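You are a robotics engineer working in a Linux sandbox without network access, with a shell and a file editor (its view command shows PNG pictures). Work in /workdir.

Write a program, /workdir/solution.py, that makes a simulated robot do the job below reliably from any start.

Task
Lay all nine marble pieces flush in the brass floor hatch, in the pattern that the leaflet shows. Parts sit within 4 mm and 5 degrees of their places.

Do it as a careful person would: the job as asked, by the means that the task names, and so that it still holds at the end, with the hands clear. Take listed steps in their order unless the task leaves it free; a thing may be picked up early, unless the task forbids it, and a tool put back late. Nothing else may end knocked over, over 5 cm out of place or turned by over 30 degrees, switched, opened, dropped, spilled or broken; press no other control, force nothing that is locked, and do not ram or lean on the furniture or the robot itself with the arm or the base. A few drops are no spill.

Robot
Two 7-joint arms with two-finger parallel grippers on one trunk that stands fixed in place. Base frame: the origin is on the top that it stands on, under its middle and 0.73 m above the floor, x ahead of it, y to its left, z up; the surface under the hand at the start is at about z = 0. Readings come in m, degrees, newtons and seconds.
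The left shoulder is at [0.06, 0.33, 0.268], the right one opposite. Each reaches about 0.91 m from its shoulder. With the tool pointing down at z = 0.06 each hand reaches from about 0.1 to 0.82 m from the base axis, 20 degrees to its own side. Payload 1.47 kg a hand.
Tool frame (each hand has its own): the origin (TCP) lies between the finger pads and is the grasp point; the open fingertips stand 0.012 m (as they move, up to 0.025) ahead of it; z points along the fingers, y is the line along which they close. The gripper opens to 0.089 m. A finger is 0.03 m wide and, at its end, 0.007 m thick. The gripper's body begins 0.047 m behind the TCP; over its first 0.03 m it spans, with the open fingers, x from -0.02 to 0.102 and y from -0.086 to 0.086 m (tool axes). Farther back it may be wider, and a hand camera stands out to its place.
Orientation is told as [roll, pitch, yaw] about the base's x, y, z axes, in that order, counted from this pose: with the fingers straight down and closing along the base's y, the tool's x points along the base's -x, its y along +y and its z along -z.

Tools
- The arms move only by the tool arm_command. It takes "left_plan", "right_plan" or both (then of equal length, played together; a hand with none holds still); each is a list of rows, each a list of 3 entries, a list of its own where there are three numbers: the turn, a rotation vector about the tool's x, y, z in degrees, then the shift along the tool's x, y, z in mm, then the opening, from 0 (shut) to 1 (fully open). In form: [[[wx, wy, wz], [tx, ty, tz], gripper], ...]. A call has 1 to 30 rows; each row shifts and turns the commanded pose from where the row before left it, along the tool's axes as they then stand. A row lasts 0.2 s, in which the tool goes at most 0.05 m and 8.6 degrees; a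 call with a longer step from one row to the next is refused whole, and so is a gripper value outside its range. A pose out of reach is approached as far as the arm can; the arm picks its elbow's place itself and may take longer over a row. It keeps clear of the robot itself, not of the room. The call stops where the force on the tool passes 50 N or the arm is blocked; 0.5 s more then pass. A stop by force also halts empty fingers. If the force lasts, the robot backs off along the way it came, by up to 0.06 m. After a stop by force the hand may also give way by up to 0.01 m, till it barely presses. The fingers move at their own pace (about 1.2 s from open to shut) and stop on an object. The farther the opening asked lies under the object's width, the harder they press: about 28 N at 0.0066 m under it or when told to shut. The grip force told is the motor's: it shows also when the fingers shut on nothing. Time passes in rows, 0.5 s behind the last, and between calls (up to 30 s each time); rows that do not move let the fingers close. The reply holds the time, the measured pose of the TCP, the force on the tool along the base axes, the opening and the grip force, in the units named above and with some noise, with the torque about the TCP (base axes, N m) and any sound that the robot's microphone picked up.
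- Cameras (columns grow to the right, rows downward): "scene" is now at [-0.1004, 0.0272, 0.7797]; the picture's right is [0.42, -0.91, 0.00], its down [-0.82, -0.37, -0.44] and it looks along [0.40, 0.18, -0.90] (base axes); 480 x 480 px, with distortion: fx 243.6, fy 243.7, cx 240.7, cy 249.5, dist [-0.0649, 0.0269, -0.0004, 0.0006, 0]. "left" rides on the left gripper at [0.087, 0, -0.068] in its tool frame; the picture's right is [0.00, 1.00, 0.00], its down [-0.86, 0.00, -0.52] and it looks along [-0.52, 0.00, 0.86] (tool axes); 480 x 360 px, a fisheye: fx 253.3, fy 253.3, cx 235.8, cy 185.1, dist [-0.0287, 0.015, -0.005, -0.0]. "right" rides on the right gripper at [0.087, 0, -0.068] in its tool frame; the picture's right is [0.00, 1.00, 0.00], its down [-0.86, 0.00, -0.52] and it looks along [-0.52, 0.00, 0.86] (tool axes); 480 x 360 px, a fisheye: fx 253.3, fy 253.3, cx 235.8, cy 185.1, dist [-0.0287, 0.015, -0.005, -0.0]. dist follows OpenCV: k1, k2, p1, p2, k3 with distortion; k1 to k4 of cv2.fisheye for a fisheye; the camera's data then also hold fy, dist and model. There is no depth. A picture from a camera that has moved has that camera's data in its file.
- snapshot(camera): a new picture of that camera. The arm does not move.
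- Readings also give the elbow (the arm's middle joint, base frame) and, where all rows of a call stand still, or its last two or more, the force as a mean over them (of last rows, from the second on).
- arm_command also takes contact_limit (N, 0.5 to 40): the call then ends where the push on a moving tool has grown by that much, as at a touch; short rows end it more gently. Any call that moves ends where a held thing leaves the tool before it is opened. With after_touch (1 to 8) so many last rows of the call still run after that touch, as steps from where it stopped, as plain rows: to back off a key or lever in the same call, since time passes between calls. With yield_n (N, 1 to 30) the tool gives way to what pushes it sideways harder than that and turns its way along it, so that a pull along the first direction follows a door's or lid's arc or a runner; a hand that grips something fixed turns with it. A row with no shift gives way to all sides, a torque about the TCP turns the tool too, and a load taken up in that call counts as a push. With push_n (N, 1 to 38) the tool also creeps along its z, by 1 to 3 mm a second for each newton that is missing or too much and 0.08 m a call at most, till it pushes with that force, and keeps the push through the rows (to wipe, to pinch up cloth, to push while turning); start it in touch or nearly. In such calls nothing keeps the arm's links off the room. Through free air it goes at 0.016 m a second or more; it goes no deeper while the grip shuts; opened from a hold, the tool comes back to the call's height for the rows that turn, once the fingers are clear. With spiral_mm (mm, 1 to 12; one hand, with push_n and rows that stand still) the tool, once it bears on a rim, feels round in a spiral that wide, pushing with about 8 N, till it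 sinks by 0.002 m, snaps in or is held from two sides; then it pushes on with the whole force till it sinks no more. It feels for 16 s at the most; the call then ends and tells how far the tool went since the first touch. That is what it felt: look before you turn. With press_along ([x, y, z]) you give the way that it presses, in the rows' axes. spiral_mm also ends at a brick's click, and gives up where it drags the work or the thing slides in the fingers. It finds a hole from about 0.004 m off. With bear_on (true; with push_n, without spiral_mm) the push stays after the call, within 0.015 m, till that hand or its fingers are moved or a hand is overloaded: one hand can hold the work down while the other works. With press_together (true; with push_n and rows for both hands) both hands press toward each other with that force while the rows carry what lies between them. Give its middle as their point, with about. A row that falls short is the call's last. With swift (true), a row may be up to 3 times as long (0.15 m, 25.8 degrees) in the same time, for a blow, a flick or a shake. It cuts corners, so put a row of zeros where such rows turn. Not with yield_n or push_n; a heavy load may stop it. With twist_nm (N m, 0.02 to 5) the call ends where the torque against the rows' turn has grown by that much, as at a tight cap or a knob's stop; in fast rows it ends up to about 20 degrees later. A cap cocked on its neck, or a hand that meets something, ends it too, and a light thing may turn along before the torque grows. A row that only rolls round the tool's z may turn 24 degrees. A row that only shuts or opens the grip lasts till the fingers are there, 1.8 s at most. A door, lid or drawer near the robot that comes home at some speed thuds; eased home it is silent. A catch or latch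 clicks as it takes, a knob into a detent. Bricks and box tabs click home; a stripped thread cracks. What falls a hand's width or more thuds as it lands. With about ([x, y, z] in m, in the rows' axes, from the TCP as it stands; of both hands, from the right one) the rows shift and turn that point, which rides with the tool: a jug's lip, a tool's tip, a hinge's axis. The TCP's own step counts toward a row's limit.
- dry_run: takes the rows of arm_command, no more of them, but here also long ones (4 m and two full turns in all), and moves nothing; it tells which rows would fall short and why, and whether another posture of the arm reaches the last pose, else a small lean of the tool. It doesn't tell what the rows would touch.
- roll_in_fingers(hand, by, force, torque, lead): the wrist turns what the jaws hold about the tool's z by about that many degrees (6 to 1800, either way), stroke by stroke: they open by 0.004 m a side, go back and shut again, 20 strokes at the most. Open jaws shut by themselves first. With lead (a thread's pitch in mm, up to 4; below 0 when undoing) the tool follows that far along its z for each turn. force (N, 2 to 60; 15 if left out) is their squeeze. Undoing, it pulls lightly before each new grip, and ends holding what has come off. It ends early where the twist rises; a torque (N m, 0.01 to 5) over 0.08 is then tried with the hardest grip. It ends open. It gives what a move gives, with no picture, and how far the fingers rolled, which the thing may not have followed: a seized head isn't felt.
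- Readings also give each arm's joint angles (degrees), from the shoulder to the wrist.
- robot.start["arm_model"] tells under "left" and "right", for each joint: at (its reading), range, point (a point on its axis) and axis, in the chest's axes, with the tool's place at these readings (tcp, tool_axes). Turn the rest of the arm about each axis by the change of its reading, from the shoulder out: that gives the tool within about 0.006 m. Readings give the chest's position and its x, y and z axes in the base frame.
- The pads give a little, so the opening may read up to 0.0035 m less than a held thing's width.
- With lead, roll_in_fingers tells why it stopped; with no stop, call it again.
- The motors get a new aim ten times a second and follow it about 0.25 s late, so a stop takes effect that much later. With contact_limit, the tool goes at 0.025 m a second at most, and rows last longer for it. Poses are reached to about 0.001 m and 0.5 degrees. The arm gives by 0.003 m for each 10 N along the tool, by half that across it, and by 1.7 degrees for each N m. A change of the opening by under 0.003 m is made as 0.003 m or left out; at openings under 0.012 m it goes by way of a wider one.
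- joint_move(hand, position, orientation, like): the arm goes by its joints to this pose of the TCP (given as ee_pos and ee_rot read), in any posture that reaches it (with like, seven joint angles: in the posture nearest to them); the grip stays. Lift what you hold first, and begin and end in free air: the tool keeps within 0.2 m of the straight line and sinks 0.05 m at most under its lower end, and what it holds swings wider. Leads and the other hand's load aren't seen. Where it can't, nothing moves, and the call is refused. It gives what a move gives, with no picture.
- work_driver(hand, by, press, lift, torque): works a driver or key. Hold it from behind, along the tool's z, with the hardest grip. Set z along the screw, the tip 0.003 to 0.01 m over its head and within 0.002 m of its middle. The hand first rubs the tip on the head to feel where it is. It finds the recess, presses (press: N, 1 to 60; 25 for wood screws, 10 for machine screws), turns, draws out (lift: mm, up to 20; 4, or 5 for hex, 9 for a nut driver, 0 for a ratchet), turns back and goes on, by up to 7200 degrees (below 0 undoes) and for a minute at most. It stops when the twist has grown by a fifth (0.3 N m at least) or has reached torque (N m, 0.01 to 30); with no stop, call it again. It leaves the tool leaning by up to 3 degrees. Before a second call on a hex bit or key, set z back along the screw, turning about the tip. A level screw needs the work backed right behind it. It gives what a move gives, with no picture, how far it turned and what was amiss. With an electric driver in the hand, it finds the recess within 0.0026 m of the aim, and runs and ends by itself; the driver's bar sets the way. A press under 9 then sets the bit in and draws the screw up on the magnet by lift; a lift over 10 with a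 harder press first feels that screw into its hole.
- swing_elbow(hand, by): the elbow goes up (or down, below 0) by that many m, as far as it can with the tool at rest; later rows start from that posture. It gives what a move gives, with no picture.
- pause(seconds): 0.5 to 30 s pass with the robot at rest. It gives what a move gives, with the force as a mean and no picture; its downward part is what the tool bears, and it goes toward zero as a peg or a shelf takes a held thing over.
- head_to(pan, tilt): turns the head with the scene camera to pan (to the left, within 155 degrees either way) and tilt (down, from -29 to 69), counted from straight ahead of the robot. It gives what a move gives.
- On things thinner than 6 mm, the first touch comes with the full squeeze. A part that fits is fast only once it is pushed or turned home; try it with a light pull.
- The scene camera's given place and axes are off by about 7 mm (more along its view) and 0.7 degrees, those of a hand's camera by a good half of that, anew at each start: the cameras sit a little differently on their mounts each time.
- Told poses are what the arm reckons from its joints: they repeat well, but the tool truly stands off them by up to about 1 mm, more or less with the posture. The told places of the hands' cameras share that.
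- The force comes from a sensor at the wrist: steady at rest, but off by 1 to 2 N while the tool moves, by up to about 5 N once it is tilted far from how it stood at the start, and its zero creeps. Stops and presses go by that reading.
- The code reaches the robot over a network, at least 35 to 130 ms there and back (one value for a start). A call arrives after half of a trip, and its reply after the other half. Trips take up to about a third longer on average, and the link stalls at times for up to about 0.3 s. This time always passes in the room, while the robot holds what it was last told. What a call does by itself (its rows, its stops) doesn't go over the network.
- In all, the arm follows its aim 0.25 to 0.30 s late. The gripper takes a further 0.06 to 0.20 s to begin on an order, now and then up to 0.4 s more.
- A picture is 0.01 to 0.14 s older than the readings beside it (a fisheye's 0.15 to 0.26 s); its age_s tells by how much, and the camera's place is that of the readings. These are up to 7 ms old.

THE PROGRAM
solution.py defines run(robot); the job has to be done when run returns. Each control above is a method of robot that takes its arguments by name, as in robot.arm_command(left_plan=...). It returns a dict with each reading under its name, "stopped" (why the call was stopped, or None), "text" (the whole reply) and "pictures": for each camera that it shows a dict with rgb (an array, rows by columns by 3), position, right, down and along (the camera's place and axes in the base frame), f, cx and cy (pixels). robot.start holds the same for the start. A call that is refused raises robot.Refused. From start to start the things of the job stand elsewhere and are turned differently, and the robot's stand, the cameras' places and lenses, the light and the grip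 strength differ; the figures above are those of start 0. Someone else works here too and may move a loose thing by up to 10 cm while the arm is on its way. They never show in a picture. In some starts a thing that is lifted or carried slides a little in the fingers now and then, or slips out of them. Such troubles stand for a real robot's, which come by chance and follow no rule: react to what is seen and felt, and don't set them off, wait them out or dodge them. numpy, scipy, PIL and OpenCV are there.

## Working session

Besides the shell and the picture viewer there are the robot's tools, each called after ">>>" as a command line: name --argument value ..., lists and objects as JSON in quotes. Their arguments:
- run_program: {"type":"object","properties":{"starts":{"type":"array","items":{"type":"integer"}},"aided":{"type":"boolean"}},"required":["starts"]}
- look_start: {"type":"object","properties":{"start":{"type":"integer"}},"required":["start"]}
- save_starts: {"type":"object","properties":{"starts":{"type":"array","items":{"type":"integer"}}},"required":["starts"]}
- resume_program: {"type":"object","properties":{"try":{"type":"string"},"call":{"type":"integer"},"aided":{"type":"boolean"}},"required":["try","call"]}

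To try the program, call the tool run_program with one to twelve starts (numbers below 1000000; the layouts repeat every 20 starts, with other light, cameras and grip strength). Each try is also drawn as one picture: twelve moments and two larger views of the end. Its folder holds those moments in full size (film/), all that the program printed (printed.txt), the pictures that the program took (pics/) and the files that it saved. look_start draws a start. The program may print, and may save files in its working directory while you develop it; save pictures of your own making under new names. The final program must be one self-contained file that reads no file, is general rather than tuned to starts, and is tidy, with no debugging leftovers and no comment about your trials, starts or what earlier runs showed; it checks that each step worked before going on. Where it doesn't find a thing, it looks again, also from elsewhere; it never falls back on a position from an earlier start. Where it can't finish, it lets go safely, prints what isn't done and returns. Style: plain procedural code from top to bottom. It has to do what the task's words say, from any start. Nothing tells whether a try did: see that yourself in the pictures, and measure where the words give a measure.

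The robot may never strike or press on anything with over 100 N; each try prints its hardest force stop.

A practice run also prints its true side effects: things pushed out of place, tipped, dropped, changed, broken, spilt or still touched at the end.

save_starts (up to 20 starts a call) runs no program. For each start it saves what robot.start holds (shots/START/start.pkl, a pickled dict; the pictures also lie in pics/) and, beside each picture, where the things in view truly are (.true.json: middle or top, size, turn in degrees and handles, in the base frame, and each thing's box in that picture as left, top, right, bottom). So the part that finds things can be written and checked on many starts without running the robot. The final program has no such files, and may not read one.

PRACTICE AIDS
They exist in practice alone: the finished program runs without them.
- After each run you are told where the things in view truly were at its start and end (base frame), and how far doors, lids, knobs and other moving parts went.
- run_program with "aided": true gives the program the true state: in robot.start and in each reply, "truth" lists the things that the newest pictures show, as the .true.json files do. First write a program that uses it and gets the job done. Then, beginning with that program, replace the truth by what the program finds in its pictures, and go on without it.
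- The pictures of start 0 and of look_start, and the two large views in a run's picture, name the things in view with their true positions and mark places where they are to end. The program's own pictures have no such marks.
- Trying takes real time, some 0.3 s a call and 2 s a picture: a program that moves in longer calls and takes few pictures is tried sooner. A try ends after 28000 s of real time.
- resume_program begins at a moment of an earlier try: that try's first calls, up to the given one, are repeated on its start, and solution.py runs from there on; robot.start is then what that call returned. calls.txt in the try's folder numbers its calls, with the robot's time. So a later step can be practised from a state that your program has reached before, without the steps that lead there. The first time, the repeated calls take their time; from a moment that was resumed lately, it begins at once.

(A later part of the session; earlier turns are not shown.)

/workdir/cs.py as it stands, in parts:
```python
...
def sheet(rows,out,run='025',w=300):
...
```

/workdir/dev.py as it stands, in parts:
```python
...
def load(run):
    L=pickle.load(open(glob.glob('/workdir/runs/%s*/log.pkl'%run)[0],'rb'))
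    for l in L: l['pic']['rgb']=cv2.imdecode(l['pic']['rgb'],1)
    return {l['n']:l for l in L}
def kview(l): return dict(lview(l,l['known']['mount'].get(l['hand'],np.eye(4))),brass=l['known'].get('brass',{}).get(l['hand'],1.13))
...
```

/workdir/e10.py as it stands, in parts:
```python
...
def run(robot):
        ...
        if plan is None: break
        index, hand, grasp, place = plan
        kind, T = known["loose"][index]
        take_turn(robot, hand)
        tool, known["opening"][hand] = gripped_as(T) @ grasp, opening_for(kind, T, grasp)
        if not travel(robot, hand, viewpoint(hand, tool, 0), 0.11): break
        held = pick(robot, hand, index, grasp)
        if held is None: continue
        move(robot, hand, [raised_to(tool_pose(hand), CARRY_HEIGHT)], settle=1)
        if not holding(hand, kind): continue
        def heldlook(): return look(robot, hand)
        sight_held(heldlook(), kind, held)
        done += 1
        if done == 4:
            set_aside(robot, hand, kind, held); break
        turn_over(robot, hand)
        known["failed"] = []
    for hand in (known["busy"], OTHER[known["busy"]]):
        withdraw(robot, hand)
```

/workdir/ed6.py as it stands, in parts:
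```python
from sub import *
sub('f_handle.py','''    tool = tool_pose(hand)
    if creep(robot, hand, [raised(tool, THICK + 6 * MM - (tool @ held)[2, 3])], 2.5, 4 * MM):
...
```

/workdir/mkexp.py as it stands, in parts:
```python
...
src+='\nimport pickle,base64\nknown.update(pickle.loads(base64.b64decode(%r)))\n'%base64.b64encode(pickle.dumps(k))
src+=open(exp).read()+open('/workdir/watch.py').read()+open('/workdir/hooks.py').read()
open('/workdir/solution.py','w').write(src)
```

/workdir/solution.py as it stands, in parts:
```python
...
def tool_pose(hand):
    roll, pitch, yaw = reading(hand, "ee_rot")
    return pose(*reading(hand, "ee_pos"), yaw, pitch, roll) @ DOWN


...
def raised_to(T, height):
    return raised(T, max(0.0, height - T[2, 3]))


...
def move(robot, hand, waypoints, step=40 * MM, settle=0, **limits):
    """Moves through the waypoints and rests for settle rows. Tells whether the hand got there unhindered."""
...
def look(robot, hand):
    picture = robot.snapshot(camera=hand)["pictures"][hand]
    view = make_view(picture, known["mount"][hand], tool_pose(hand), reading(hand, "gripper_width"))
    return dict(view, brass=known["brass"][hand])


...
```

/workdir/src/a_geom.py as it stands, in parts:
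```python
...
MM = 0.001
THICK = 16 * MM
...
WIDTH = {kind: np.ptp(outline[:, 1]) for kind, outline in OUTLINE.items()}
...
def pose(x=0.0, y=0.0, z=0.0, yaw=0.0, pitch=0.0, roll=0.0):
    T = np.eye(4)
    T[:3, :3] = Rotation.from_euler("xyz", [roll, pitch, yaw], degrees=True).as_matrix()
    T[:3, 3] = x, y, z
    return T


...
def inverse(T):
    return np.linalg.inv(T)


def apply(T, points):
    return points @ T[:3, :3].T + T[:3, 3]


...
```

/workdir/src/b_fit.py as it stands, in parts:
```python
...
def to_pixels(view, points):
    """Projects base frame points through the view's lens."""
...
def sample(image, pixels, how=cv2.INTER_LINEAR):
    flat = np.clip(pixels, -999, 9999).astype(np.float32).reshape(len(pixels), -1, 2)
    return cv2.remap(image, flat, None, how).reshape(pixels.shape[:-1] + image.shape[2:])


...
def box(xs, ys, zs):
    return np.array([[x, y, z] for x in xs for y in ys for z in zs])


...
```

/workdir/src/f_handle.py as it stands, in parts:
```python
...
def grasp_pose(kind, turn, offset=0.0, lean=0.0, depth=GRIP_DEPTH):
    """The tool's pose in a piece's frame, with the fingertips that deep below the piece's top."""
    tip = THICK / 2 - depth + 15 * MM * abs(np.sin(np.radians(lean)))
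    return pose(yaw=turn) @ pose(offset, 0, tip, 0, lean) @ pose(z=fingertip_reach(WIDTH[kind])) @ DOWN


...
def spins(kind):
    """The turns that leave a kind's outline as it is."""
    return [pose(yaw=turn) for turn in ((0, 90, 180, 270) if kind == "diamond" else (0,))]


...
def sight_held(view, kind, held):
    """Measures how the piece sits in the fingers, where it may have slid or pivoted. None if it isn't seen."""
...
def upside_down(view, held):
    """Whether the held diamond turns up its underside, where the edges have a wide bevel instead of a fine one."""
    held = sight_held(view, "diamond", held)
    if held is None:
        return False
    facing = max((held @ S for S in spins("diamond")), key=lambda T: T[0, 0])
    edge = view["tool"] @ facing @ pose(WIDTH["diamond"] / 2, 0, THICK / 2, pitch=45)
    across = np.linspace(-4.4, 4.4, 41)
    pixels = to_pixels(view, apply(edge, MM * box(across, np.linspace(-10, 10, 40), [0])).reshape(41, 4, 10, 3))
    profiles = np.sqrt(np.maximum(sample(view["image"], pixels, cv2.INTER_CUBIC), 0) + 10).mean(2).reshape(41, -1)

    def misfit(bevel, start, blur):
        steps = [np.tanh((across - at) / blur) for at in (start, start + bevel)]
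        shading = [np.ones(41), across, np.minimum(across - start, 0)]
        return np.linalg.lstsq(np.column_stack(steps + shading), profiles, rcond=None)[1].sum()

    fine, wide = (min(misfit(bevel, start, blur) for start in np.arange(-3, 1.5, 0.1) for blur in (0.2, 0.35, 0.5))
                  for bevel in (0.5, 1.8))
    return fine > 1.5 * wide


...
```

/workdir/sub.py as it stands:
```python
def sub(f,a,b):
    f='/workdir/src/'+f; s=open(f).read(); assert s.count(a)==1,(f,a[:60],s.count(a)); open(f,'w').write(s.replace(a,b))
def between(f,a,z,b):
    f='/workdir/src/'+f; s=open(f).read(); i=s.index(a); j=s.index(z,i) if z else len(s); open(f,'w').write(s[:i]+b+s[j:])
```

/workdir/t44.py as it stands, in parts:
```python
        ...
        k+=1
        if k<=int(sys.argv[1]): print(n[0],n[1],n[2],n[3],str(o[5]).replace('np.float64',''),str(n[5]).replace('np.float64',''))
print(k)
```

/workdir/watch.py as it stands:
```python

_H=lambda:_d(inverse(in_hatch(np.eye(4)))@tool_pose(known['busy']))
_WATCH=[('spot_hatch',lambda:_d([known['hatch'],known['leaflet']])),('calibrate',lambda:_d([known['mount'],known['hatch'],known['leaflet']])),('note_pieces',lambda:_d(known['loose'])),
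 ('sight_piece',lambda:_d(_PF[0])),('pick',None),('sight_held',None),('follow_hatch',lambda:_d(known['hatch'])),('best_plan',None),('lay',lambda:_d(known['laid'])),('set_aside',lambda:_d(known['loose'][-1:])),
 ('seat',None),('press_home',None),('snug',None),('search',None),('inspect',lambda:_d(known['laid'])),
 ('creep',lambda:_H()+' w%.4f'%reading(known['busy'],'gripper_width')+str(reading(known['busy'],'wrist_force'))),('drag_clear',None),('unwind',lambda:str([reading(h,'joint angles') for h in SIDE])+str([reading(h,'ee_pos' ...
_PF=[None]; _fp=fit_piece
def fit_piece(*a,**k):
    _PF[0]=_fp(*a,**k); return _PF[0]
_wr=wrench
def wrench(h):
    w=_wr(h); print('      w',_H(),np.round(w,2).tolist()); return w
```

```bash
cd /workdir && cat > t52.py <<'E'
from dev import *
S=pickle.load(open('dia.pkl','rb'))
D=[]
for l in S:
    if l['tag']=='pick' or 10<l['t']['tilt']<150: continue
    l['pic']['rgb']=cv2.imdecode(l['pic']['rgb'],1)
    v=kview(l); held=sight_held(v,'diamond',inverse(grasp_pose('diamond',90)))
    facing = max((held @ S_ for S_ in spins("diamond")), key=lambda T: T[0, 0])
    D.append((v,v["tool"] @ facing @ pose(WIDTH["diamond"] / 2, 0, THICK / 2, pitch=45),l['run'],l['n'],l['t']['tilt']))
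def score(v,edge,half,b0,b1,ramps,lo,hi):
    across=np.linspace(-half,half,41)
    pixels = to_pixels(v, apply(edge, MM * box(across, np.linspace(-10, 10, 40), [0])).reshape(41, 4, 10, 3))
    P = np.sqrt(np.maximum(sample(v["image"], pixels, cv2.INTER_CUBIC), 0) + 10).mean(2).reshape(41, -1)
    def misfit(bevel, start, blur):
        steps = [np.tanh((across - at) / blur) for at in (start, start + bevel)]
        sh = [np.ones(41), across]+[np.minimum(across - start, 0)]*(ramps>0)+[across**2]*(ramps>1)
        return np.linalg.lstsq(np.column_stack(steps + sh), P, rcond=None)[1].sum()
    r=[min((misfit(b,s,bl),s) for s in np.arange(lo,hi,0.1) for bl in (0.2,0.35,0.5)) for b in (b0,b1)]
    return r[0][0]/r[1][0],r[0][1],r[1][1]
for par in [(4.4,.5,1.8,1,-3,1.5),(4.4,.5,1.8,2,-3,1.5),(3.5,.5,1.8,1,-2.5,1),(4.4,.7,1.8,1,-3,1.5),(4.4,.5,1.8,1,-2.2,0.5)]:
    R=sorted([(score(v,e,*par),run,n,t) for v,e,run,n,t in D],reverse=True)
    print(par,'flipped',[(round(r[0][0],2),round(r[0][2],1)) for r in R if r[3]>150],'\n   upright',[(round(r[0][0],2),round(r[0][1],1),round(r[0][2],1),r[1],r[2]) for r in R if r[3]<150][:4])
E
time python3 t52.py | sed 's/np.float64//g'
```

```text
(4.4, 0.5, 1.8, 1, -3, 1.5) flipped [((5.85), (-0.1)), ((4.35), (-0.1)), ((3.54), (-1.8)), ((2.74), (-1.8)), ((2.49), (-1.9)), ((2.16), (-1.8))] 
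   upright [((1.77), (-0.9), (-1.9), '022_start73', 353), ((1.38), (-0.8), (-1.8), '017_start8', 435), ((1.24), (-0.9), (-1.7), '020_start58', 354), ((1.19), (-0.7), (-1.6), '020_start46', 349)]
(4.4, 0.5, 1.8, 2, -3, 1.5) flipped [((5.19), (-0.1)), ((3.1), (-0.1)), ((2.57), (-1.9)), ((1.81), (-1.8)), ((1.71), (-1.8)), ((1.65), (-1.7))] 
   upright [((1.81), (-0.8), (-1.8), '017_start8', 435), ((1.72), (-0.9), (-1.9), '022_start73', 353), ((1.71), (-0.7), (-1.7), '020_start46', 349), ((1.64), (-0.9), (-1.8), '020_start58', 354)]
(3.5, 0.5, 1.8, 1, -2.5, 1) flipped [((4.98), (-0.1)), ((3.87), (-1.8)), ((3.56), (-0.1)), ((2.19), (-1.9)), ((1.95), (-1.8)), ((1.85), (-1.9))] 
   upright [((1.46), (-0.6), (-1.6), '020_start46', 349), ((1.46), (-0.8), (-1.9), '022_start73', 353), ((1.33), (-0.8), (-1.8), '017_start8', 435), ((1.06), (-0.8), (-1.8), '020_start58', 354)]
(4.4, 0.7, 1.8, 1, -3, 1.5) flipped [((4.99), (-0.1)), ((3.88), (-0.1)), ((3.38), (-1.8)), ((2.65), (-1.8)), ((2.35), (-1.9)), ((1.98), (-1.8))] 
   upright [((1.58), (-1.0), (-1.9), '022_start73', 353), ((1.08), (-0.9), (-2.0), '022_start64', 386), ((1.08), (-1.0), (-1.8), '017_start8', 435), ((1.05), (-0.8), (-1.6), '020_start46', 349)]
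(4.4, 0.5, 1.8, 1, -2.2, 0.5) flipped [((5.85), (-0.1)), ((4.35), (-0.1)), ((3.54), (-1.8)), ((2.74), (-1.8)), ((2.49), (-1.9)), ((2.16), (-1.8))] 
   upright [((1.77), (-0.9), (-1.9), '022_start73', 353), ((1.38), (-0.8), (-1.8), '017_start8', 435), ((1.24), (-0.9), (-1.7), '020_start58', 354), ((1.19), (-0.7), (-1.6), '020_start46', 349)]
real	0m16.442s
user	0m24.453s
sys	0m0.829s
```

```bash
cd /workdir && cat > t53.py <<'E'
exec(open('t52.py').read().split('def score')[0])
ims=[]
for v,edge,run,n,t in D:
    if (run,n) in [('022_start73',353),('017_start8',435),('020_start58',354),('020_start46',349)] or t>150:
        across=np.linspace(-4.4,4.4,41)
        px=to_pixels(v, apply(edge, MM * box(across, np.linspace(-10, 10, 40), [0])).reshape(41, 40, 3))
        g=np.sqrt(np.maximum(sample(v["image"], px, cv2.INTER_CUBIC), 0) + 10)
        g=(g-g.mean((0,1)))/g.std((0,1)).mean()*45+128
        im=cv2.resize(g.clip(0,255).astype(np.float32),(300,300),interpolation=cv2.INTER_CUBIC).clip(0,255).astype(np.uint8)
        cv2.putText(im,'%s %d t%d'%(run,n,t),(2,14),0,0.5,(255,255,0),1); ims.append(im)
sheet(ims,5)
E
python3 t53.py
```

```text
(no output)
```

View /workdir/v/a.png

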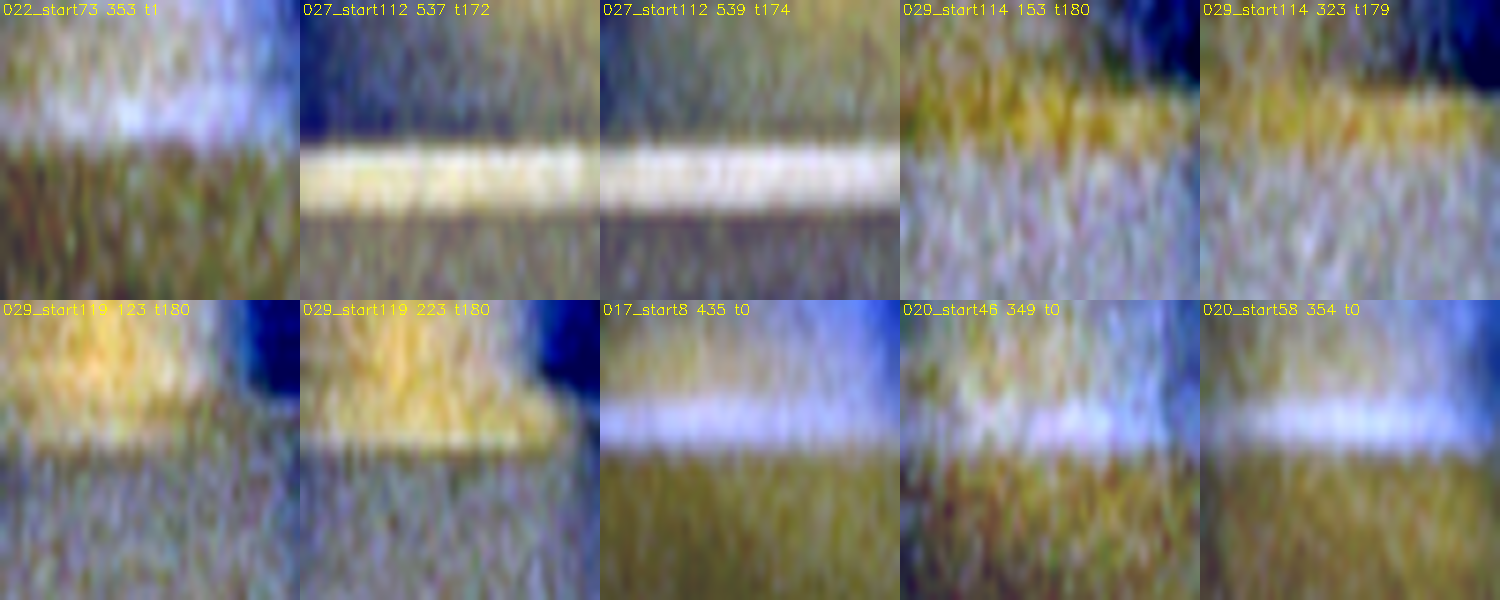

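```bash
cd /workdir && cat > t54.py <<'E'
exec(open('t52.py').read().split('def score')[0])
def score(v,edge,mode,b0=.5,b1=1.8,half=4.4):
    across=np.linspace(-half,half,41)
    pixels = to_pixels(v, apply(edge, MM * box(across, np.linspace(-10, 10, 40), [0])).reshape(41, 4, 10, 3))
    c=np.maximum(sample(v["image"], pixels, cv2.INTER_CUBIC), 0).mean(2)
    P={'lin':c,'R':c[...,0],'RG':c[...,:2],'R-B':c[...,0]-c[...,2],'R+G-B':c@[1,1,-1],'sR':np.sqrt(c[...,0]+10),'RG-B':c[...,:2]-0.5*c[...,2:]}[mode].reshape(41,-1)
    def misfit(bevel, start, blur):
        steps = [np.tanh((across - at) / blur) for at in (start, start + bevel)]
        sh = [np.ones(41), across,np.minimum(across - start, 0)]
        return np.linalg.lstsq(np.column_stack(steps + sh), P, rcond=None)[1].sum()
    r=[min((misfit(b,s,bl),s) for s in np.arange(-2.4,0.5,0.1) for bl in (0.2,0.35,0.5)) for b in (b0,b1)]
    return r[0][0]/r[1][0]
for par in [(m,b) for m in ('lin','R','RG','R-B','R+G-B','RG-B') for b in (0.5,0.7)]:
    R=sorted([(score(v,e,*par),run,n,t) for v,e,run,n,t in D],reverse=True)
    print(par,'flipped',[round(r[0],2) for r in R if r[3]>150],' upright',[round(r[0],2) for r in R if r[3]<150][:5])
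E
time python3 t54.py | sed 's/np.float64//g'
```

```text
('lin', 0.5) flipped [(6.05), (6.05), (3.78), (3.22), (2.67), (2.55)]  upright [(1.25), (1.01), (1.0), (0.96), (0.96)]
('lin', 0.7) flipped [(5.25), (5.08), (3.47), (2.86), (2.46), (2.46)]  upright [(1.13), (0.99), (0.99), (0.96), (0.93)]
('R', 0.5) flipped [(11.03), (7.81), (7.15), (5.43), (1.52), (1.17)]  upright [(1.5), (1.3), (1.25), (1.22), (1.19)]
('R', 0.7) flipped [(9.67), (6.57), (6.37), (4.65), (1.43), (1.19)]  upright [(1.37), (1.25), (1.21), (1.2), (1.15)]
('RG', 0.5) flipped [(8.57), (7.09), (5.86), (4.38), (1.42), (0.91)]  upright [(1.33), (1.22), (1.1), (1.1), (1.08)]
('RG', 0.7) flipped [(7.44), (5.94), (5.3), (3.84), (1.35), (1.02)]  upright [(1.3), (1.11), (1.09), (1.05), (1.0)]
('R-B', 0.5) flipped [(9.56), (9.32), (8.42), (7.23), (7.13), (7.09)]  upright [(4.51), (4.2), (3.56), (3.24), (3.05)]
('R-B', 0.7) flipped [(8.07), (7.97), (7.73), (6.35), (6.14), (5.94)]  upright [(3.9), (3.67), (3.14), (2.79), (2.7)]
('R+G-B', 0.5) flipped [(9.95), (9.37), (8.12), (7.35), (5.02), (3.21)]  upright [(2.5), (2.38), (1.62), (1.55), (1.38)]
('R+G-B', 0.7) flipped [(8.79), (8.16), (6.84), (6.26), (4.45), (2.83)]  upright [(2.2), (2.15), (1.55), (1.32), (1.28)]
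('RG-B', 0.5) flipped [(9.12), (8.36), (7.66), (6.57), (4.53), (2.79)]  upright [(2.34), (2.17), (1.41), (1.35), (1.35)]
('RG-B', 0.7) flipped [(8.08), (7.28), (6.46), (5.6), (4.03), (2.48)]  upright [(2.02), (1.98), (1.32), (1.31), (1.3)]
real	0m20.331s
user	0m27.811s
sys	0m0.603s
```

```bash
cd /workdir && cat > ed7.py <<'E'
from sub import *
sub('f_handle.py','''    profiles = np.sqrt(np.maximum(sample(view["image"], pixels, cv2.INTER_CUBIC), 0) + 10).mean(2).reshape(41, -1)
''','''    profiles = sample(view["image"], pixels, cv2.INTER_CUBIC).mean(2).reshape(41, -1)
''')
sub('f_handle.py','np.arange(-3, 1.5, 0.1)','np.arange(-2.6, 0.7, 0.1)')
sub('f_handle.py','for bevel in (0.5, 1.8))','for bevel in (0.7, 1.8))')
sub('f_handle.py','return fine > 1.5 * wide','return fine > 1.6 * wide')
E
PYTHONPATH=. python3 ed7.py && python3 - <<'E'
s=open('/workdir/e10.py').read()
a=s.index('        move(robot, hand, [raised_to(tool_pose(hand), CARRY'); b=s.index('        done += 1')
s=s[:a]+'''        def heldlook(): return look(robot, hand)
        upside_down(heldlook(), held)
'''+s[b:]
open('/workdir/e10.py','w').write(s)
s=open('/workdir/watch.py').read()
s=s.replace("('topple',None),","('topple',None),('upside_down',None),('turn_over',None),")
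open('/workdir/watch.py','w').write(s)
E
cat src/[a-z]_*.py e10.py watch.py hooks.py | sed 's/return fine > 1.6 \* wide/print("   upside ratio %.2f" % (fine\/wide)); return fine > 1.6 * wide/' > solution.py; python3 -m py_compile solution.py
```

```text
(no output)
```

>>> run_program --starts '[120,121,122,123,125,127,130,133]' --aided true

```text
start 120: the program ran to its end; ended at 363 s after 198 calls; force stops 0; side effects: none; picture: runs/030_start120/film.png
truly, at the start (base frame, m): floor hatch middle [0.324, 0.23, 0.011], turned -178.0 degrees; amber border strip middle [0.185, 0.489, 0.016], turned -101.0 degrees; white marble tile middle [0.172, 0.068, 0.016], turned -86.0 degrees; amber border strip middle [0.24, 0.479, 0.016], turned 79.0 degrees; black marble tile middle [0.343, -0.112, 0.015], turned 175.0 degrees; amber border strip middle [0.295, 0.469, 0.016], turned -101.0 degrees; white marble tile middle [0.357, 0.019, 0.016], turned -15.0 degrees; amber border strip middle [0.367, 0.461, 0.016], turned -88.0 degrees; black marble tile middle [0.148, -0.054, 0.014], turned 2.0 degrees; amber diamond middle [0.243, -0.012, 0.016], turned 94.0 degrees; leaflet middle [0.553, 0.169, 0.133], turned -92.0 degrees; blue parts board middle [0.255, -0.005, 0.004], turned -90.0 degrees; blue parts board middle [0.268, 0.474, 0.004], turned -101.0 degrees
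truly, at the end (base frame, m):

start 121: the program ran to its end; ended at 291 s after 201 calls; force stops 0; side effects: none; picture: runs/030_start121/film.png
truly, at the start (base frame, m): floor hatch middle [0.302, 0.162, 0.011], turned 176.0 degrees; amber border strip middle [0.23, 0.367, 0.016], turned -90.0 degrees; white marble tile middle [0.222, 0.013, 0.016], turned 115.0 degrees; amber border strip middle [0.286, 0.367, 0.016], turned 90.0 degrees; black marble tile middle [0.34, -0.109, 0.016], turned 135.0 degrees; amber border strip middle [0.342, 0.366, 0.016], turned -90.0 degrees; white marble tile middle [0.389, -0.013, 0.016], turned -71.0 degrees; amber border strip middle [0.398, 0.366, 0.016], turned -90.0 degrees; black marble tile middle [0.191, -0.139, 0.013], turned -99.0 degrees; amber diamond middle [0.282, -0.019, 0.016], turned 169.0 degrees; leaflet middle [0.568, 0.114, 0.133], turned -87.0 degrees; blue parts board middle [0.31, -0.044, 0.004], turned -91.0 degrees; blue parts board middle [0.314, 0.366, 0.004], turned -90.0 degrees
truly, at the end (base frame, m): floor hatch middle [0.302, 0.162, 0.011], turned 176.0 degrees; amber border strip middle [0.23, 0.367, 0.016], turned -90.0 degrees; white marble tile middle [0.222, 0.013, 0.016], turned 115.0 degrees; amber border strip middle [0.286, 0.367, 0.016], turned 90.0 degrees; black marble tile middle [0.341, -0.108, 0.016], turned 135.0 degrees; amber border strip middle [0.342, 0.366, 0.016], turned -90.0 degrees; white marble tile middle [0.389, -0.013, 0.016], turned -71.0 degrees; amber border strip middle [0.398, 0.366, 0.016], turned -90.0 degrees; black marble tile middle [0.191, -0.139, 0.013], turned -99.0 degrees; amber diamond middle [0.426, -0.171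, 0.008], turned 109.0 degrees; yellow napkin middle [0.287, 0.792, 0.023], its own corners [[0.274, 0.802, 0.007], [0.323, 0.727, 0.005], [0.292, 0.756, 0.046], [0.3, 0.844, 0.005]], 15% lying open; white linen tub middle [0.3, 0.795, 0.015], turned -90.0 degrees; blue parts board middle [0.314, 0.366, 0.004], turned -90.0 degrees

start 122: the program ran to its end; ended at 327 s after 190 calls; force stops 1, the hardest at 50 N; side effects: none; picture: runs/030_start122/film.png
truly, at the start (base frame, m): floor hatch middle [0.333, 0.165, 0.011], turned -99.0 degrees; amber border strip middle [0.231, 0.38, 0.016], turned -90.0 degrees; white marble tile middle [0.271, 0.025, 0.016], turned 104.0 degrees; amber border strip middle [0.286, 0.411, 0.016], turned 91.0 degrees; black marble tile middle [0.283, -0.135, 0.016], turned 161.0 degrees; amber border strip middle [0.343, 0.38, 0.016], turned -90.0 degrees; white marble tile middle [0.381, -0.012, 0.016], turned 150.0 degrees; amber border strip middle [0.399, 0.38, 0.016], turned -90.0 degrees; black marble tile middle [0.125, -0.147, 0.008], turned -74.0 degrees; amber diamond middle [0.305, -0.055, 0.016], turned -90.0 degrees; leaflet middle [0.573, 0.221, 0.133], turned -84.0 degrees; blue parts board middle [0.315, 0.38, 0.004], turned -90.0 degrees; blue parts board middle [0.305, -0.055, 0.004], turned -90.0 degrees
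truly, at the end (base frame, m): floor hatch middle [0.333, 0.165, 0.011], turned -99.0 degrees; white marble tile middle [0.271, 0.025, 0.016], turned 104.0 degrees; amber border strip middle [0.286, 0.411, 0.016], turned 91.0 degrees; black marble tile middle [0.283, -0.135, 0.016], turned 161.0 degrees; amber border strip middle [0.343, 0.38, 0.016], turned -90.0 degrees; white marble tile middle [0.381, -0.012, 0.016], turned 150.0 degrees; amber border strip middle [0.399, 0.38, 0.016], turned -90.0 degrees; black marble tile middle [0.125, -0.147, 0.008], turned -74.0 degrees; amber diamond middle [0.18, 0.105, 0.008], turned 25.0 degrees; yellow napkin middle [0.287, 0.792, 0.023], its own corners [[0.274, 0.802, 0.007], [0.323, 0.727, 0.005], [0.292, 0.756, 0.046], [0.3, 0.844, 0.005]], 15% lying open; blue parts board middle [0.315, 0.38, 0.004], turned -90.0 degrees; white linen tub middle [0.3, 0.795, 0.015], turned -90.0 degrees

start 123: the program ran to its end; ended at 404 s after 215 calls; force stops 0; side effects: none; picture: runs/030_start123/film.png
truly, at the start (base frame, m): floor hatch middle [0.339, 0.179, 0.011], turned -86.0 degrees; amber border strip middle [0.224, 0.418, 0.016], turned -76.0 degrees; white marble tile middle [0.283, 0.041, 0.016], turned -142.0 degrees; amber border strip middle [0.287, 0.38, 0.016], turned 90.0 degrees; black marble tile middle [0.346, -0.155, 0.016], turned 17.0 degrees; amber border strip middle [0.343, 0.38, 0.016], turned -90.0 degrees; white marble tile middle [0.414, -0.005, 0.014], turned 93.0 degrees; amber border strip middle [0.399, 0.38, 0.016], turned -90.0 degrees; black marble tile middle [0.134, -0.136, 0.008], turned 49.0 degrees; amber diamond middle [0.305, -0.055, 0.016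], turned -90.0 degrees; leaflet middle [0.579, 0.173, 0.133], turned -85.0 degrees; blue parts board middle [0.315, 0.38, 0.004], turned -90.0 degrees; blue parts board middle [0.305, -0.055, 0.004], turned -90.0 degrees
truly, at the end (base frame, m): floor hatch middle [0.339, 0.179, 0.011], turned -86.0 degrees; white marble tile middle [0.283, 0.041, 0.016], turned -142.0 degrees; amber border strip middle [0.287, 0.38, 0.016], turned 90.0 degrees; black marble tile middle [0.346, -0.155, 0.016], turned 17.0 degrees; amber border strip middle [0.343, 0.38, 0.016], turned -90.0 degrees; white marble tile middle [0.414, -0.005, 0.014], turned 93.0 degrees; amber border strip middle [0.399, 0.38, 0.016], turned -90.0 degrees; black marble tile middle [0.134, -0.136, 0.008], turned 49.0 degrees; amber diamond middle [0.18, 0.073, 0.008], turned 115.0 degrees; yellow napkin middle [0.287, 0.792, 0.023], its own corners [[0.274, 0.802, 0.007], [0.323, 0.727, 0.005], [0.292, 0.756, 0.046], [0.3, 0.844, 0.005]], 15% lying open; blue parts board middle [0.315, 0.38, 0.004], turned -90.0 degrees; white linen tub middle [0.3, 0.795, 0.015], turned -90.0 degrees

start 125: the program ran to its end; ended at 558 s after 374 calls; force stops 0; side effects: none; picture: runs/030_start125/film.png
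truly, at the start (base frame, m): floor hatch middle [0.31, 0.108, 0.011], turned -96.0 degrees; amber border strip middle [0.243, 0.346, 0.016], turned -77.0 degrees; white marble tile middle [0.225, -0.054, 0.016], turned -36.0 degrees; amber border strip middle [0.296, 0.38, 0.016], turned -75.0 degrees; black marble tile middle [0.393, -0.195, 0.016], turned 41.0 degrees; amber border strip middle [0.352, 0.372, 0.016], turned -77.0 degrees; white marble tile middle [0.338, -0.031, 0.016], turned -62.0 degrees; amber border strip middle [0.432, 0.414, 0.015], turned -91.0 degrees; black marble tile middle [0.193, -0.191, 0.014], turned 123.0 degrees; amber diamond middle [0.305, -0.105, 0.016], turned -90.0 degrees; leaflet middle [0.588, 0.083, 0.133], turned -95.0 degrees; blue parts board middle [0.325, 0.366, 0.004], turned -77.0 degrees; blue parts board middle [0.305, -0.105, 0.004], turned -90.0 degrees
truly, at the end (base frame, m): floor hatch middle [0.31, 0.108, 0.011], turned -96.0 degrees; amber border strip middle [0.243, 0.346, 0.016], turned -77.0 degrees; white marble tile middle [0.225, -0.054, 0.016], turned -36.0 degrees; amber border strip middle [0.296, 0.38, 0.016], turned -75.0 degrees; black marble tile middle [0.393, -0.195, 0.016], turned 41.0 degrees; amber border strip middle [0.352, 0.372, 0.016], turned -77.0 degrees; white marble tile middle [0.338, -0.031, 0.016], turned -62.0 degrees; amber border strip middle [0.432, 0.414, 0.015], turned -91.0 degrees; black marble tile middle [0.193, -0.191, 0.014], turned 123.0 degrees; amber diamond middle [0.179, 0.153, 0.008], turned -139.0 degrees; yellow napkin middle [0.287, 0.742, 0.023], its own corners [[0.274, 0.752, 0.007], [0.323, 0.677, 0.005], [0.292, 0.706, 0.046], [0.3, 0.794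, 0.005]], 15% lying open; white linen tub middle [0.3, 0.745, 0.015], turned -90.0 degrees; blue parts board middle [0.325, 0.366, 0.004], turned -77.0 degrees

start 127: the program ran to its end; ended at 361 s after 220 calls; force stops 0; side effects: none; picture: runs/030_start127/film.png
truly, at the start (base frame, m): floor hatch middle [0.3, 0.165, 0.011], turned -90.0 degrees; amber border strip middle [0.23, 0.366, 0.016], turned -90.0 degrees; white marble tile middle [0.27, 0.031, 0.016], turned 177.0 degrees; amber border strip middle [0.286, 0.367, 0.016], turned 90.0 degrees; black marble tile middle [0.393, -0.11, 0.016], turned 141.0 degrees; amber border strip middle [0.335, 0.468, 0.015], turned 88.0 degrees; white marble tile middle [0.367, 0.027, 0.016], turned 134.0 degrees; amber border strip middle [0.398, 0.367, 0.016], turned -90.0 degrees; black marble tile middle [0.189, -0.114, 0.013], turned -178.0 degrees; amber diamond middle [0.306, -0.053, 0.016], turned -91.0 degrees; leaflet middle [0.569, 0.115, 0.133], turned -86.0 degrees; blue parts board middle [0.306, -0.053, 0.004], turned -91.0 degrees; blue parts board middle [0.314, 0.367, 0.004], turned -90.0 degrees
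truly, at the end (base frame, m): floor hatch middle [0.3, 0.165, 0.011], turned -90.0 degrees; amber border strip middle [0.23, 0.366, 0.016], turned -90.0 degrees; white marble tile middle [0.271, 0.032, 0.016], turned 177.0 degrees; amber border strip middle [0.286, 0.367, 0.016], turned 90.0 degrees; black marble tile middle [0.393, -0.109, 0.016], turned 141.0 degrees; amber border strip middle [0.335, 0.468, 0.015], turned 88.0 degrees; white marble tile middle [0.368, 0.028, 0.016], turned 134.0 degrees; amber border strip middle [0.398, 0.367, 0.016], turned -90.0 degrees; black marble tile middle [0.189, -0.114, 0.013], turned -177.0 degrees; amber diamond middle [0.241, -0.06, 0.016], turned -36.0 degrees; yellow napkin middle [0.287, 0.792, 0.023], its own corners [[0.274, 0.802, 0.007], [0.323, 0.727, 0.005], [0.292, 0.756, 0.046], [0.3, 0.844, 0.005]], 15% lying open; white linen tub middle [0.3, 0.795, 0.015], turned -90.0 degrees; blue parts board middle [0.314, 0.367, 0.004], turned -90.0 degrees

start 130: the program ran to its end; ended at 246 s after 171 calls; force stops 0; side effects: none; picture: runs/030_start130/film.png
truly, at the start (base frame, m): floor hatch middle [0.359, 0.173, 0.011], turned 90.0 degrees; amber border strip middle [0.222, 0.428, 0.016], turned 69.0 degrees; white marble tile middle [0.291, 0.028, 0.016], turned -150.0 degrees; amber border strip middle [0.281, 0.393, 0.016], turned 87.0 degrees; black marble tile middle [0.405, -0.114, 0.016], turned 105.0 degrees; amber border strip middle [0.361, 0.386, 0.016], turned -97.0 degrees; white marble tile middle [0.394, 0.002, 0.016], turned 71.0 degrees; amber border strip middle [0.417, 0.473, 0.016], turned 88.0 degrees; black marble tile middle [0.108, -0.171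, 0.008], turned 126.0 degrees; amber diamond middle [0.305, -0.055, 0.016], turned -90.0 degrees; leaflet middle [0.578, 0.232, 0.133], turned -86.0 degrees; blue parts board middle [0.305, -0.055, 0.004], turned -90.0 degrees; blue parts board middle [0.309, 0.391, 0.004], turned -93.0 degrees
truly, at the end (base frame, m): floor hatch middle [0.359, 0.173, 0.011], turned 90.0 degrees; amber border strip middle [0.222, 0.428, 0.016], turned 69.0 degrees; white marble tile middle [0.291, 0.028, 0.016], turned -150.0 degrees; amber border strip middle [0.281, 0.393, 0.016], turned 87.0 degrees; black marble tile middle [0.405, -0.114, 0.016], turned 105.0 degrees; amber border strip middle [0.361, 0.386, 0.016], turned -97.0 degrees; white marble tile middle [0.394, 0.002, 0.016], turned 71.0 degrees; amber border strip middle [0.417, 0.473, 0.016], turned 88.0 degrees; black marble tile middle [0.108, -0.171, 0.008], turned 126.0 degrees; amber diamond middle [0.184, 0.07, 0.013], turned -66.0 degrees; yellow napkin middle [0.287, 0.792, 0.023], its own corners [[0.274, 0.802, 0.007], [0.323, 0.727, 0.005], [0.292, 0.756, 0.046], [0.3, 0.844, 0.005]], 15% lying open; blue parts board middle [0.309, 0.391, 0.004], turned -93.0 degrees; white linen tub middle [0.3, 0.795, 0.015], turned -90.0 degrees

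start 133: the program ran to its end; ended at 421 s after 251 calls; force stops 0; side effects: none; picture: runs/030_start133/film.png
truly, at the start (base frame, m): floor hatch middle [0.331, 0.058, 0.011], turned -92.0 degrees; amber border strip middle [0.213, 0.26, 0.016], turned 54.0 degrees; white marble tile middle [0.227, -0.117, 0.016], turned -56.0 degrees; amber border strip middle [0.295, 0.292, 0.016], turned 85.0 degrees; black marble tile middle [0.365, -0.266, 0.016], turned 30.0 degrees; amber border strip middle [0.351, 0.287, 0.016], turned -95.0 degrees; white marble tile middle [0.401, -0.099, 0.016], turned -25.0 degrees; amber border strip middle [0.428, 0.333, 0.016], turned -104.0 degrees; black marble tile middle [0.217, -0.304, 0.008], turned -51.0 degrees; amber diamond middle [0.312, -0.163, 0.016], turned -98.0 degrees; leaflet middle [0.596, 0.067, 0.133], turned -91.0 degrees; blue parts board middle [0.312, -0.163, 0.004], turned -98.0 degrees; blue parts board middle [0.323, 0.289, 0.004], turned -95.0 degrees
truly, at the end (base frame, m): floor hatch middle [0.331, 0.058, 0.011], turned -92.0 degrees; amber border strip middle [0.213, 0.26, 0.016], turned 54.0 degrees; white marble tile middle [0.227, -0.117, 0.016], turned -56.0 degrees; amber border strip middle [0.295, 0.292, 0.016], turned 85.0 degrees; black marble tile middle [0.365, -0.266, 0.016], turned 30.0 degrees; amber border strip middle [0.351, 0.287, 0.016], turned -95.0 degrees; white marble tile middle [0.401, -0.099, 0.016], turned -25.0 degrees; amber border strip middle [0.428, 0.333, 0.016], turned -104.0 degrees; black marble tile middle [0.217, -0.304, 0.008], turned -51.0 degrees; amber diamond middle [0.181, 0.027, 0.008], turned -106.0 degrees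; blue parts board middle [0.323, 0.289, 0.004], turned -95.0 degrees; leaflet middle [0.596, 0.067, 0.133], turned -91.0 degrees
```

```bash
cd /workdir && cat > tv2 <<'E'
#!/bin/bash
W=250 /workdir/p $1 $2 | grep -E "TRUTH|force on the tool passed|upside ratio|topple|dry|left the|turn_over|Trace|Error|blocked|sound" | sed -e "s/('[a-ce-z][a-z]*', ([^)]*), [^)]*),\? \?//g" | awk '/ dry /{n++; next} /TRUTH \[\]/{next} /TRUTH/{ if ($0 !~ /diamond/) next} {if(n) print "   (" n " dry fails)"; n=0; print}' | cut -c1-${W:-110} | awk '/TRUTH/{t=$0; next} {if(t) print t; t=""; print}'
E
chmod +x tv2; for s in 120 121 122 123; do echo == $s; ./tv2 030 $s; done
```

```text
== 120
   #69 TRUTH [('diamond', (0.241, -0.012, 0.029), 93.0, 0)]
   upside ratio 0.79
#83 topple (8, [0.8358, 0.549, 0.0]) -> None 
#83 turn_over (left) -> None 
   #86 TRUTH [('diamond', (0.187, 0.159, 0.013), 124.0, 90)]
#96 topple (8) -> None 
   #113 TRUTH [('diamond', (0.172, 0.149, 0.02), 124.0, 1)]
   upside ratio 0.26
#127 topple (8, [0.83, 0.5577, 0.0]) -> None 
#127 turn_over (left) -> None 
   #144 TRUTH [('diamond', (0.199, 0.17, 0.019), 124.0, 180)]
   upside ratio 3.22
#158 topple (8, [0.8221, 0.5693, 0.0]) -> None 
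#158 turn_over (left) -> None 
   #161 TRUTH [('diamond', (0.185, 0.158, 0.013), 124.0, 90)]
#171 topple (8) -> None 
   #188 TRUTH [('diamond', (0.169, 0.146, 0.021), 123.0, 180)]
   upside ratio 3.04
== 121
   #69 TRUTH [('diamond', (0.282, -0.019, 0.029), 170.0, 0)]
   upside ratio 0.23
#93 topple (8, [0.9478, 0.319, 0.0]) -> None 
#93 turn_over (left) -> None 
   #96 TRUTH [('diamond', (0.262, -0.192, 0.013), 19.0, 90)]
#106 topple (8) -> None 
   #123 TRUTH [('diamond', (0.245, -0.198, 0.02), 19.0, 0)]
   upside ratio 0.89
   (42 dry fails)
#180 topple (8, [-0.3173, 0.9483, 0.0]) -> None 
#180 turn_over (right) -> None 
== 122
   #70 TRUTH [('diamond', (0.306, -0.056, 0.029), -90.0, 0)]
   upside ratio 0.60
   #73 arm_command left [0.2002, 0.0845, 0.0251] w 0.0264 F [-1.8, 0.2, -2.1] the force on the tool passed its
#84 topple (8, [0.9041, 0.4274, 0.0]) -> None 
#84 turn_over (left) -> None 
   #117 TRUTH [('diamond', (0.131, 0.124, 0.02), 28.0, 179)]
   upside ratio 2.00
   (1 dry fails)
#132 topple (8, [0.9078, 0.4195, 0.0]) -> None 
#132 turn_over (left) -> None 
   #149 TRUTH [('diamond', (0.202, 0.083, 0.021), -65.0, 0)]
   upside ratio 0.52
#163 topple (8, [0.9011, 0.4337, 0.0]) -> None 
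#163 turn_over (left) -> None 
   #180 TRUTH [('diamond', (0.204, 0.085, 0.022), 25.0, 180)]
   upside ratio 1.86
== 123
   #70 TRUTH [('diamond', (0.305, -0.055, 0.028), -90.0, 0)]
   upside ratio 0.06
#84 topple (8, [0.907, 0.421, 0.0]) -> None 
#84 turn_over (left) -> None 
   #87 TRUTH [('diamond', (0.19, 0.078, 0.013), -65.0, 90)]
#97 topple (8) -> None 
   #114 TRUTH [('diamond', (0.207, 0.087, 0.021), -65.0, 180)]
   upside ratio 1.07
   #116 arm_command left [0.2031, 0.0849, 0.0723] w 0.014 F [0.3, -0.4, 0.4] the held thing left the tool; the
#116 turn_over (left) -> None 
   #119 TRUTH [('diamond', (0.172, 0.068, 0.013), -68.0, 90)]
#129 topple (8) -> None 
   #146 TRUTH [('diamond', (0.155, 0.062, 0.019), -69.0, 0)]
   upside ratio 0.15
#169 topple (8, [0.9048, 0.4258, 0.0]) -> None 
#169 turn_over (left) -> None 
   #172 TRUTH [('diamond', (0.187, 0.078, 0.013), 118.0, 90)]
#182 topple (8) -> None 
   #205 TRUTH [('diamond', (0.169, 0.07, 0.021), 115.0, 0)]
   upside ratio 0.28
```

```bash
cd /workdir && for s in 125 127 130 133; do echo == $s; ./tv2 030 $s; done
```

```text
== 125
   #70 TRUTH [('diamond', (0.305, -0.104, 0.029), -90.0, 1)]
   upside ratio 0.59
   (1 dry fails)
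#82 topple (8, [0.7431, 0.6691, 0.0]) -> None 
#82 turn_over (left) -> None 
   #99 TRUTH [('diamond', (0.199, 0.215, 0.02), 43.0, 180)]
   upside ratio 4.13
   (2 dry fails)
#113 topple (8, [0.7361, 0.6769, 0.0]) -> None 
#113 turn_over (left) -> None 
   #116 TRUTH [('diamond', (0.184, 0.203, 0.013), -47.0, 90)]
#214 topple (8) -> None 
   #231 TRUTH [('diamond', (0.17, 0.19, 0.021), -48.0, 180)]
   upside ratio 2.53
   (1 dry fails)
#243 topple (8, [0.7337, 0.6794, 0.0]) -> None 
#243 turn_over (left) -> None 
   #246 TRUTH [('diamond', (0.185, 0.203, 0.013), 42.0, 90)]
#347 topple (8) -> None 
   #364 TRUTH [('diamond', (0.171, 0.191, 0.02), -139.0, 180)]
   upside ratio 2.39
== 127
   #71 TRUTH [('diamond', (0.307, -0.053, 0.029), -91.0, 1)]
   upside ratio 0.19
#93 topple (8, [0.9759, 0.2181, 0.0]) -> None 
#93 turn_over (left) -> None 
   #96 TRUTH [('diamond', (0.186, -0.196, 0.013), -167.0, 90)]
#106 topple (8) -> None 
   #126 TRUTH [('diamond', (0.167, -0.197, 0.016), -168.0, 2)]
   upside ratio 0.43
   (12 dry fails)
#149 topple (8, [-0.8111, 0.585, 0.0]) -> None 
#149 turn_over (right) -> None 
   #166 TRUTH [('diamond', (0.253, -0.084, 0.028), -125.0, 1)]
   upside ratio 0.09
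   (13 dry fails)
#193 topple (8, [-0.8151, 0.5793, 0.0]) -> None 
#193 turn_over (right) -> None 
   #210 TRUTH [('diamond', (0.218, -0.06, 0.029), -36.0, 180)]
   upside ratio 5.15
== 130
   #71 TRUTH [('diamond', (0.306, -0.056, 0.028), -90.0, 0)]
   upside ratio 0.62
#82 topple (8, [0.9121, 0.4099, 0.0]) -> None 
#82 turn_over (left) -> None 
== 133
   #74 TRUTH [('diamond', (0.313, -0.163, 0.029), -98.0, 1)]
   upside ratio 0.16
#89 topple (8, [0.9494, 0.314, 0.0]) -> None 
#89 turn_over (left) -> None 
   #106 TRUTH [('diamond', (0.203, -0.025, 0.02), 18.0, 180)]
   upside ratio 5.75
#121 topple (8, [0.9532, 0.3024, 0.0]) -> None 
#121 turn_over (left) -> None 
   #124 TRUTH [('diamond', (0.187, -0.031, 0.013), -72.0, 90)]
   (12 dry fails)
#149 topple (8) -> None 
   #152 TRUTH [('diamond', (0.169, -0.038, 0.008), -71.0, 180)]
   (6 dry fails)
   #173 TRUTH [('diamond', (0.168, -0.037, 0.021), -71.0, 180)]
   upside ratio 9.61
   (7 dry fails)
#197 topple (8, [-0.9455, 0.3256, 0.0]) -> None 
#197 turn_over (right) -> None 
   #202 TRUTH [('diamond', (0.173, 0.028, 0.013), -108.0, 90)]
#214 topple (8) -> None 
   #238 TRUTH [('diamond', (0.156, 0.034, 0.02), -106.0, 0)]
   upside ratio 0.24
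```

```bash
cd /workdir && W=200 ./q 030 122 70 86 | grep -v ' dry '; sed -n 70,76p runs/030_start122/calls.txt; echo; W=200 ./q 030 120 70 98 | grep -v ' dry '
```

```text
   #70 TRUTH [('diamond', (0.306, -0.056, 0.029), -90.0, 0)]
#70 sight_held (view70, diamond, [0.2 0.0 23.1|y90.0]) -> [-1.1 0.0 23.7|y90.0 r-1.0 p0.0] 
   upside ratio 0.60
#70 upside_down (view70, [0.2 0.0 23.1|y90.0]) -> False 
   #73 arm_command left [0.2002, 0.0845, 0.0251] w 0.0264 F [-1.8, 0.2, -2.1] the force on the tool passed its limit at 50 N (the readings are from after the []
#73 creep (left, ([200.0 84.9 15.0|y24.8 r-0.3 p67.8]), 2.5) -> False [-119.1 -99.9 3.1|y34.3 r0.2 p67.2] w0.0264[-1.8, 0.2, -2.1]
#76 set_aside (left, diamond, [0.0 0.0 23.9|y0.0]) -> None ((diamond, [180.3 75.2 15.8|y25.3 r0.2 p67.2]))
   #80 arm_command left [0.1854, 0.0767, 0.0508] w 0.0 F [-0.1, -0.1, 0.5] TOUCH
#80 creep (left, ([184.8 77.3 41.1|y25.3]), 3, 0.002) -> False [-132.5 -110.0 28.8|y34.2 r-0.1 p0.1] w0.0000[-0.1, -0.1, 0.5]
solution.py:1755: UserWarning: Gimbal lock detected. Setting third angle to zero since it is not possible to uniquely determine all angles.
  if isinstance(T,(list,tuple)): return '('+', '.join(_d(x) for x in T)+')'
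#80 touch (diamond, [184.8 77.3 13.8|y0.0 r-25.3 p90.0]) -> left 
#81 creep (left, ([185.4 76.7 56.8|y25.2 r-0.1 p0.1], [165.5 67.3 56.8|y25.2 r-0.1 p0.1]), 4, 0.003) -> True [-150.8 -122.2 34.4|y34.2 r-0.2 p0.1] w0.0000[0.1, 0.1, -0.1]
#82 creep (left, ([165.5 67.3 46.8|y25.2 r-0.1 p0.1])) -> True [-150.7 -122.4 25.2|y34.1 r0.2 p0.1] w0.0000[-0.1, -0.3, 0.2]
#83 creep (left, ([194.4 81.0 48.2|y25.1 r0.2 p0.1]), 6) -> True [-123.8 -103.0 24.3|y34.2 r0.3 p0.1] w0.0000[0.3, -0.4, 0.0]
#84 topple (8, [0.9041, 0.4274, 0.0]) -> None 
#84 turn_over (left) -> None 
70 112.5 s snapshot
71 113.5 s dry_run
72 118.1 s arm_command
73 123.8 s arm_command
74 125.1 s arm_command
75 126.1 s arm_command
76 127.1 s arm_command

   #72 arm_command left [0.2005, 0.1683, 0.0265] w 0.0262 F [-0.1, 2.3, 2.9] TOUCH
#72 creep (left, ([199.1 167.9 14.9|y33.4 r-0.6 p68.1]), 2.5) -> False [-125.1 -56.6 4.5|y31.2 r-0.7 p68.1] w0.0262[-0.1, 2.3, 2.9]
#75 set_aside (left, diamond, [0.0 0.0 23.9|y0.0]) -> None ((diamond, [182.1 155.9 17.6|y33.3 r-0.7 p68.1]))
   #79 arm_command left [0.1872, 0.1588, 0.0504] w 0.0 F [-0.9, 1.3, 3.1] TOUCH
#79 creep (left, ([186.3 158.6 42.9|y33.3]), 3, 0.002) -> False [-138.7 -65.6 28.4|y31.3 r0.0 p0.2] w0.0000[-0.9, 1.3, 3.1]
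solution.py:1755: UserWarning: Gimbal lock detected. Setting third angle to zero since it is not possible to uniquely determine all angles.
  if isinstance(T,(list,tuple)): return '('+', '.join(_d(x) for x in T)+')'
#79 touch (diamond, [186.3 158.6 15.6|y0.0 r-33.3 p90.0]) -> left 
#80 creep (left, ([187.2 158.8 56.4|y33.4 r0.0 p0.2], [168.8 146.7 56.4|y33.4 r0.0 p0.2]), 4, 0.003) -> True [-157.2 -77.0 34.0|y31.3 r0.0 p0.2] w0.0000[-0.3, 0.2, 0.0]
   #81 arm_command left [0.1694, 0.1465, 0.0503] w 0.0 F [-0.2, 0.3, 1.6] TOUCH
#81 creep (left, ([168.8 146.7 46.4|y33.4 r0.0 p0.2])) -> False [-157.0 -77.2 28.3|y31.3 r0.0 p0.2] w0.0000[-0.2, 0.3, 1.6]
#82 creep (left, ([196.1 164.1 51.3|y33.4 r0.0 p0.2]), 6) -> True [-129.0 -59.9 30.0|y31.3 r0.0 p0.3] w0.0000[-0.3, -0.1, 0.0]
#83 topple (8, [0.8358, 0.549, 0.0]) -> None 
#83 turn_over (left) -> None 
   #86 TRUTH [('diamond', (0.187, 0.159, 0.013), 124.0, 90)]
#89 note_pieces ((view86, view89), arr) -> None ((black, [343.6 -114.2 8.0|y174.6]), (black, [148.1 -55.6 11.9|y1.7 r-0.6 p-14.8]), (white, [357.8 17.1 16.1|y-15.3 r-4.5 p13.6]), (white, [173.0 66.4 1
#89 search (diamond) -> None 
   #92 arm_command left [0.1865, 0.1591, 0.0504] w 0.0 F [-0.5, 0.0, 0.4] TOUCH
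#92 creep (left, ([185.9 159.2 40.7|y124.0]), 3, 0.002) -> False [-139.4 -65.3 28.4|y121.8 r0.0 p-0.1] w0.0000[-0.5, 0.0, 0.4]
#92 touch (diamond, [185.9 159.2 13.5|y-56.0 r90.0 p0.0]) -> left 
#93 creep (left, ([186.5 159.1 56.4|y123.9 r0.0 p-0.1], [204.7 171.4 56.4|y123.9 r0.0 p-0.1]), 4, 0.003) -> True [-121.5 -54.0 34.2|y121.8 r0.0 p-0.1] w0.0000[-0.3, 0.1, -0.2]
#94 creep (left, ([204.7 171.4 46.4|y123.9 r0.0 p-0.1])) -> True [-121.2 -53.6 24.9|y121.8 r0.0 p-0.1] w0.0000[-0.1, 0.1, 0.1]
#95 creep (left, ([177.8 153.6 47.9|y123.9 r0.0 p-0.1]), 6) -> True [-148.6 -69.9 24.1|y121.8 r0.0 p-0.1] w0.0000[-0.1, 0.1, 0.0]
#96 topple (8) -> None 
```

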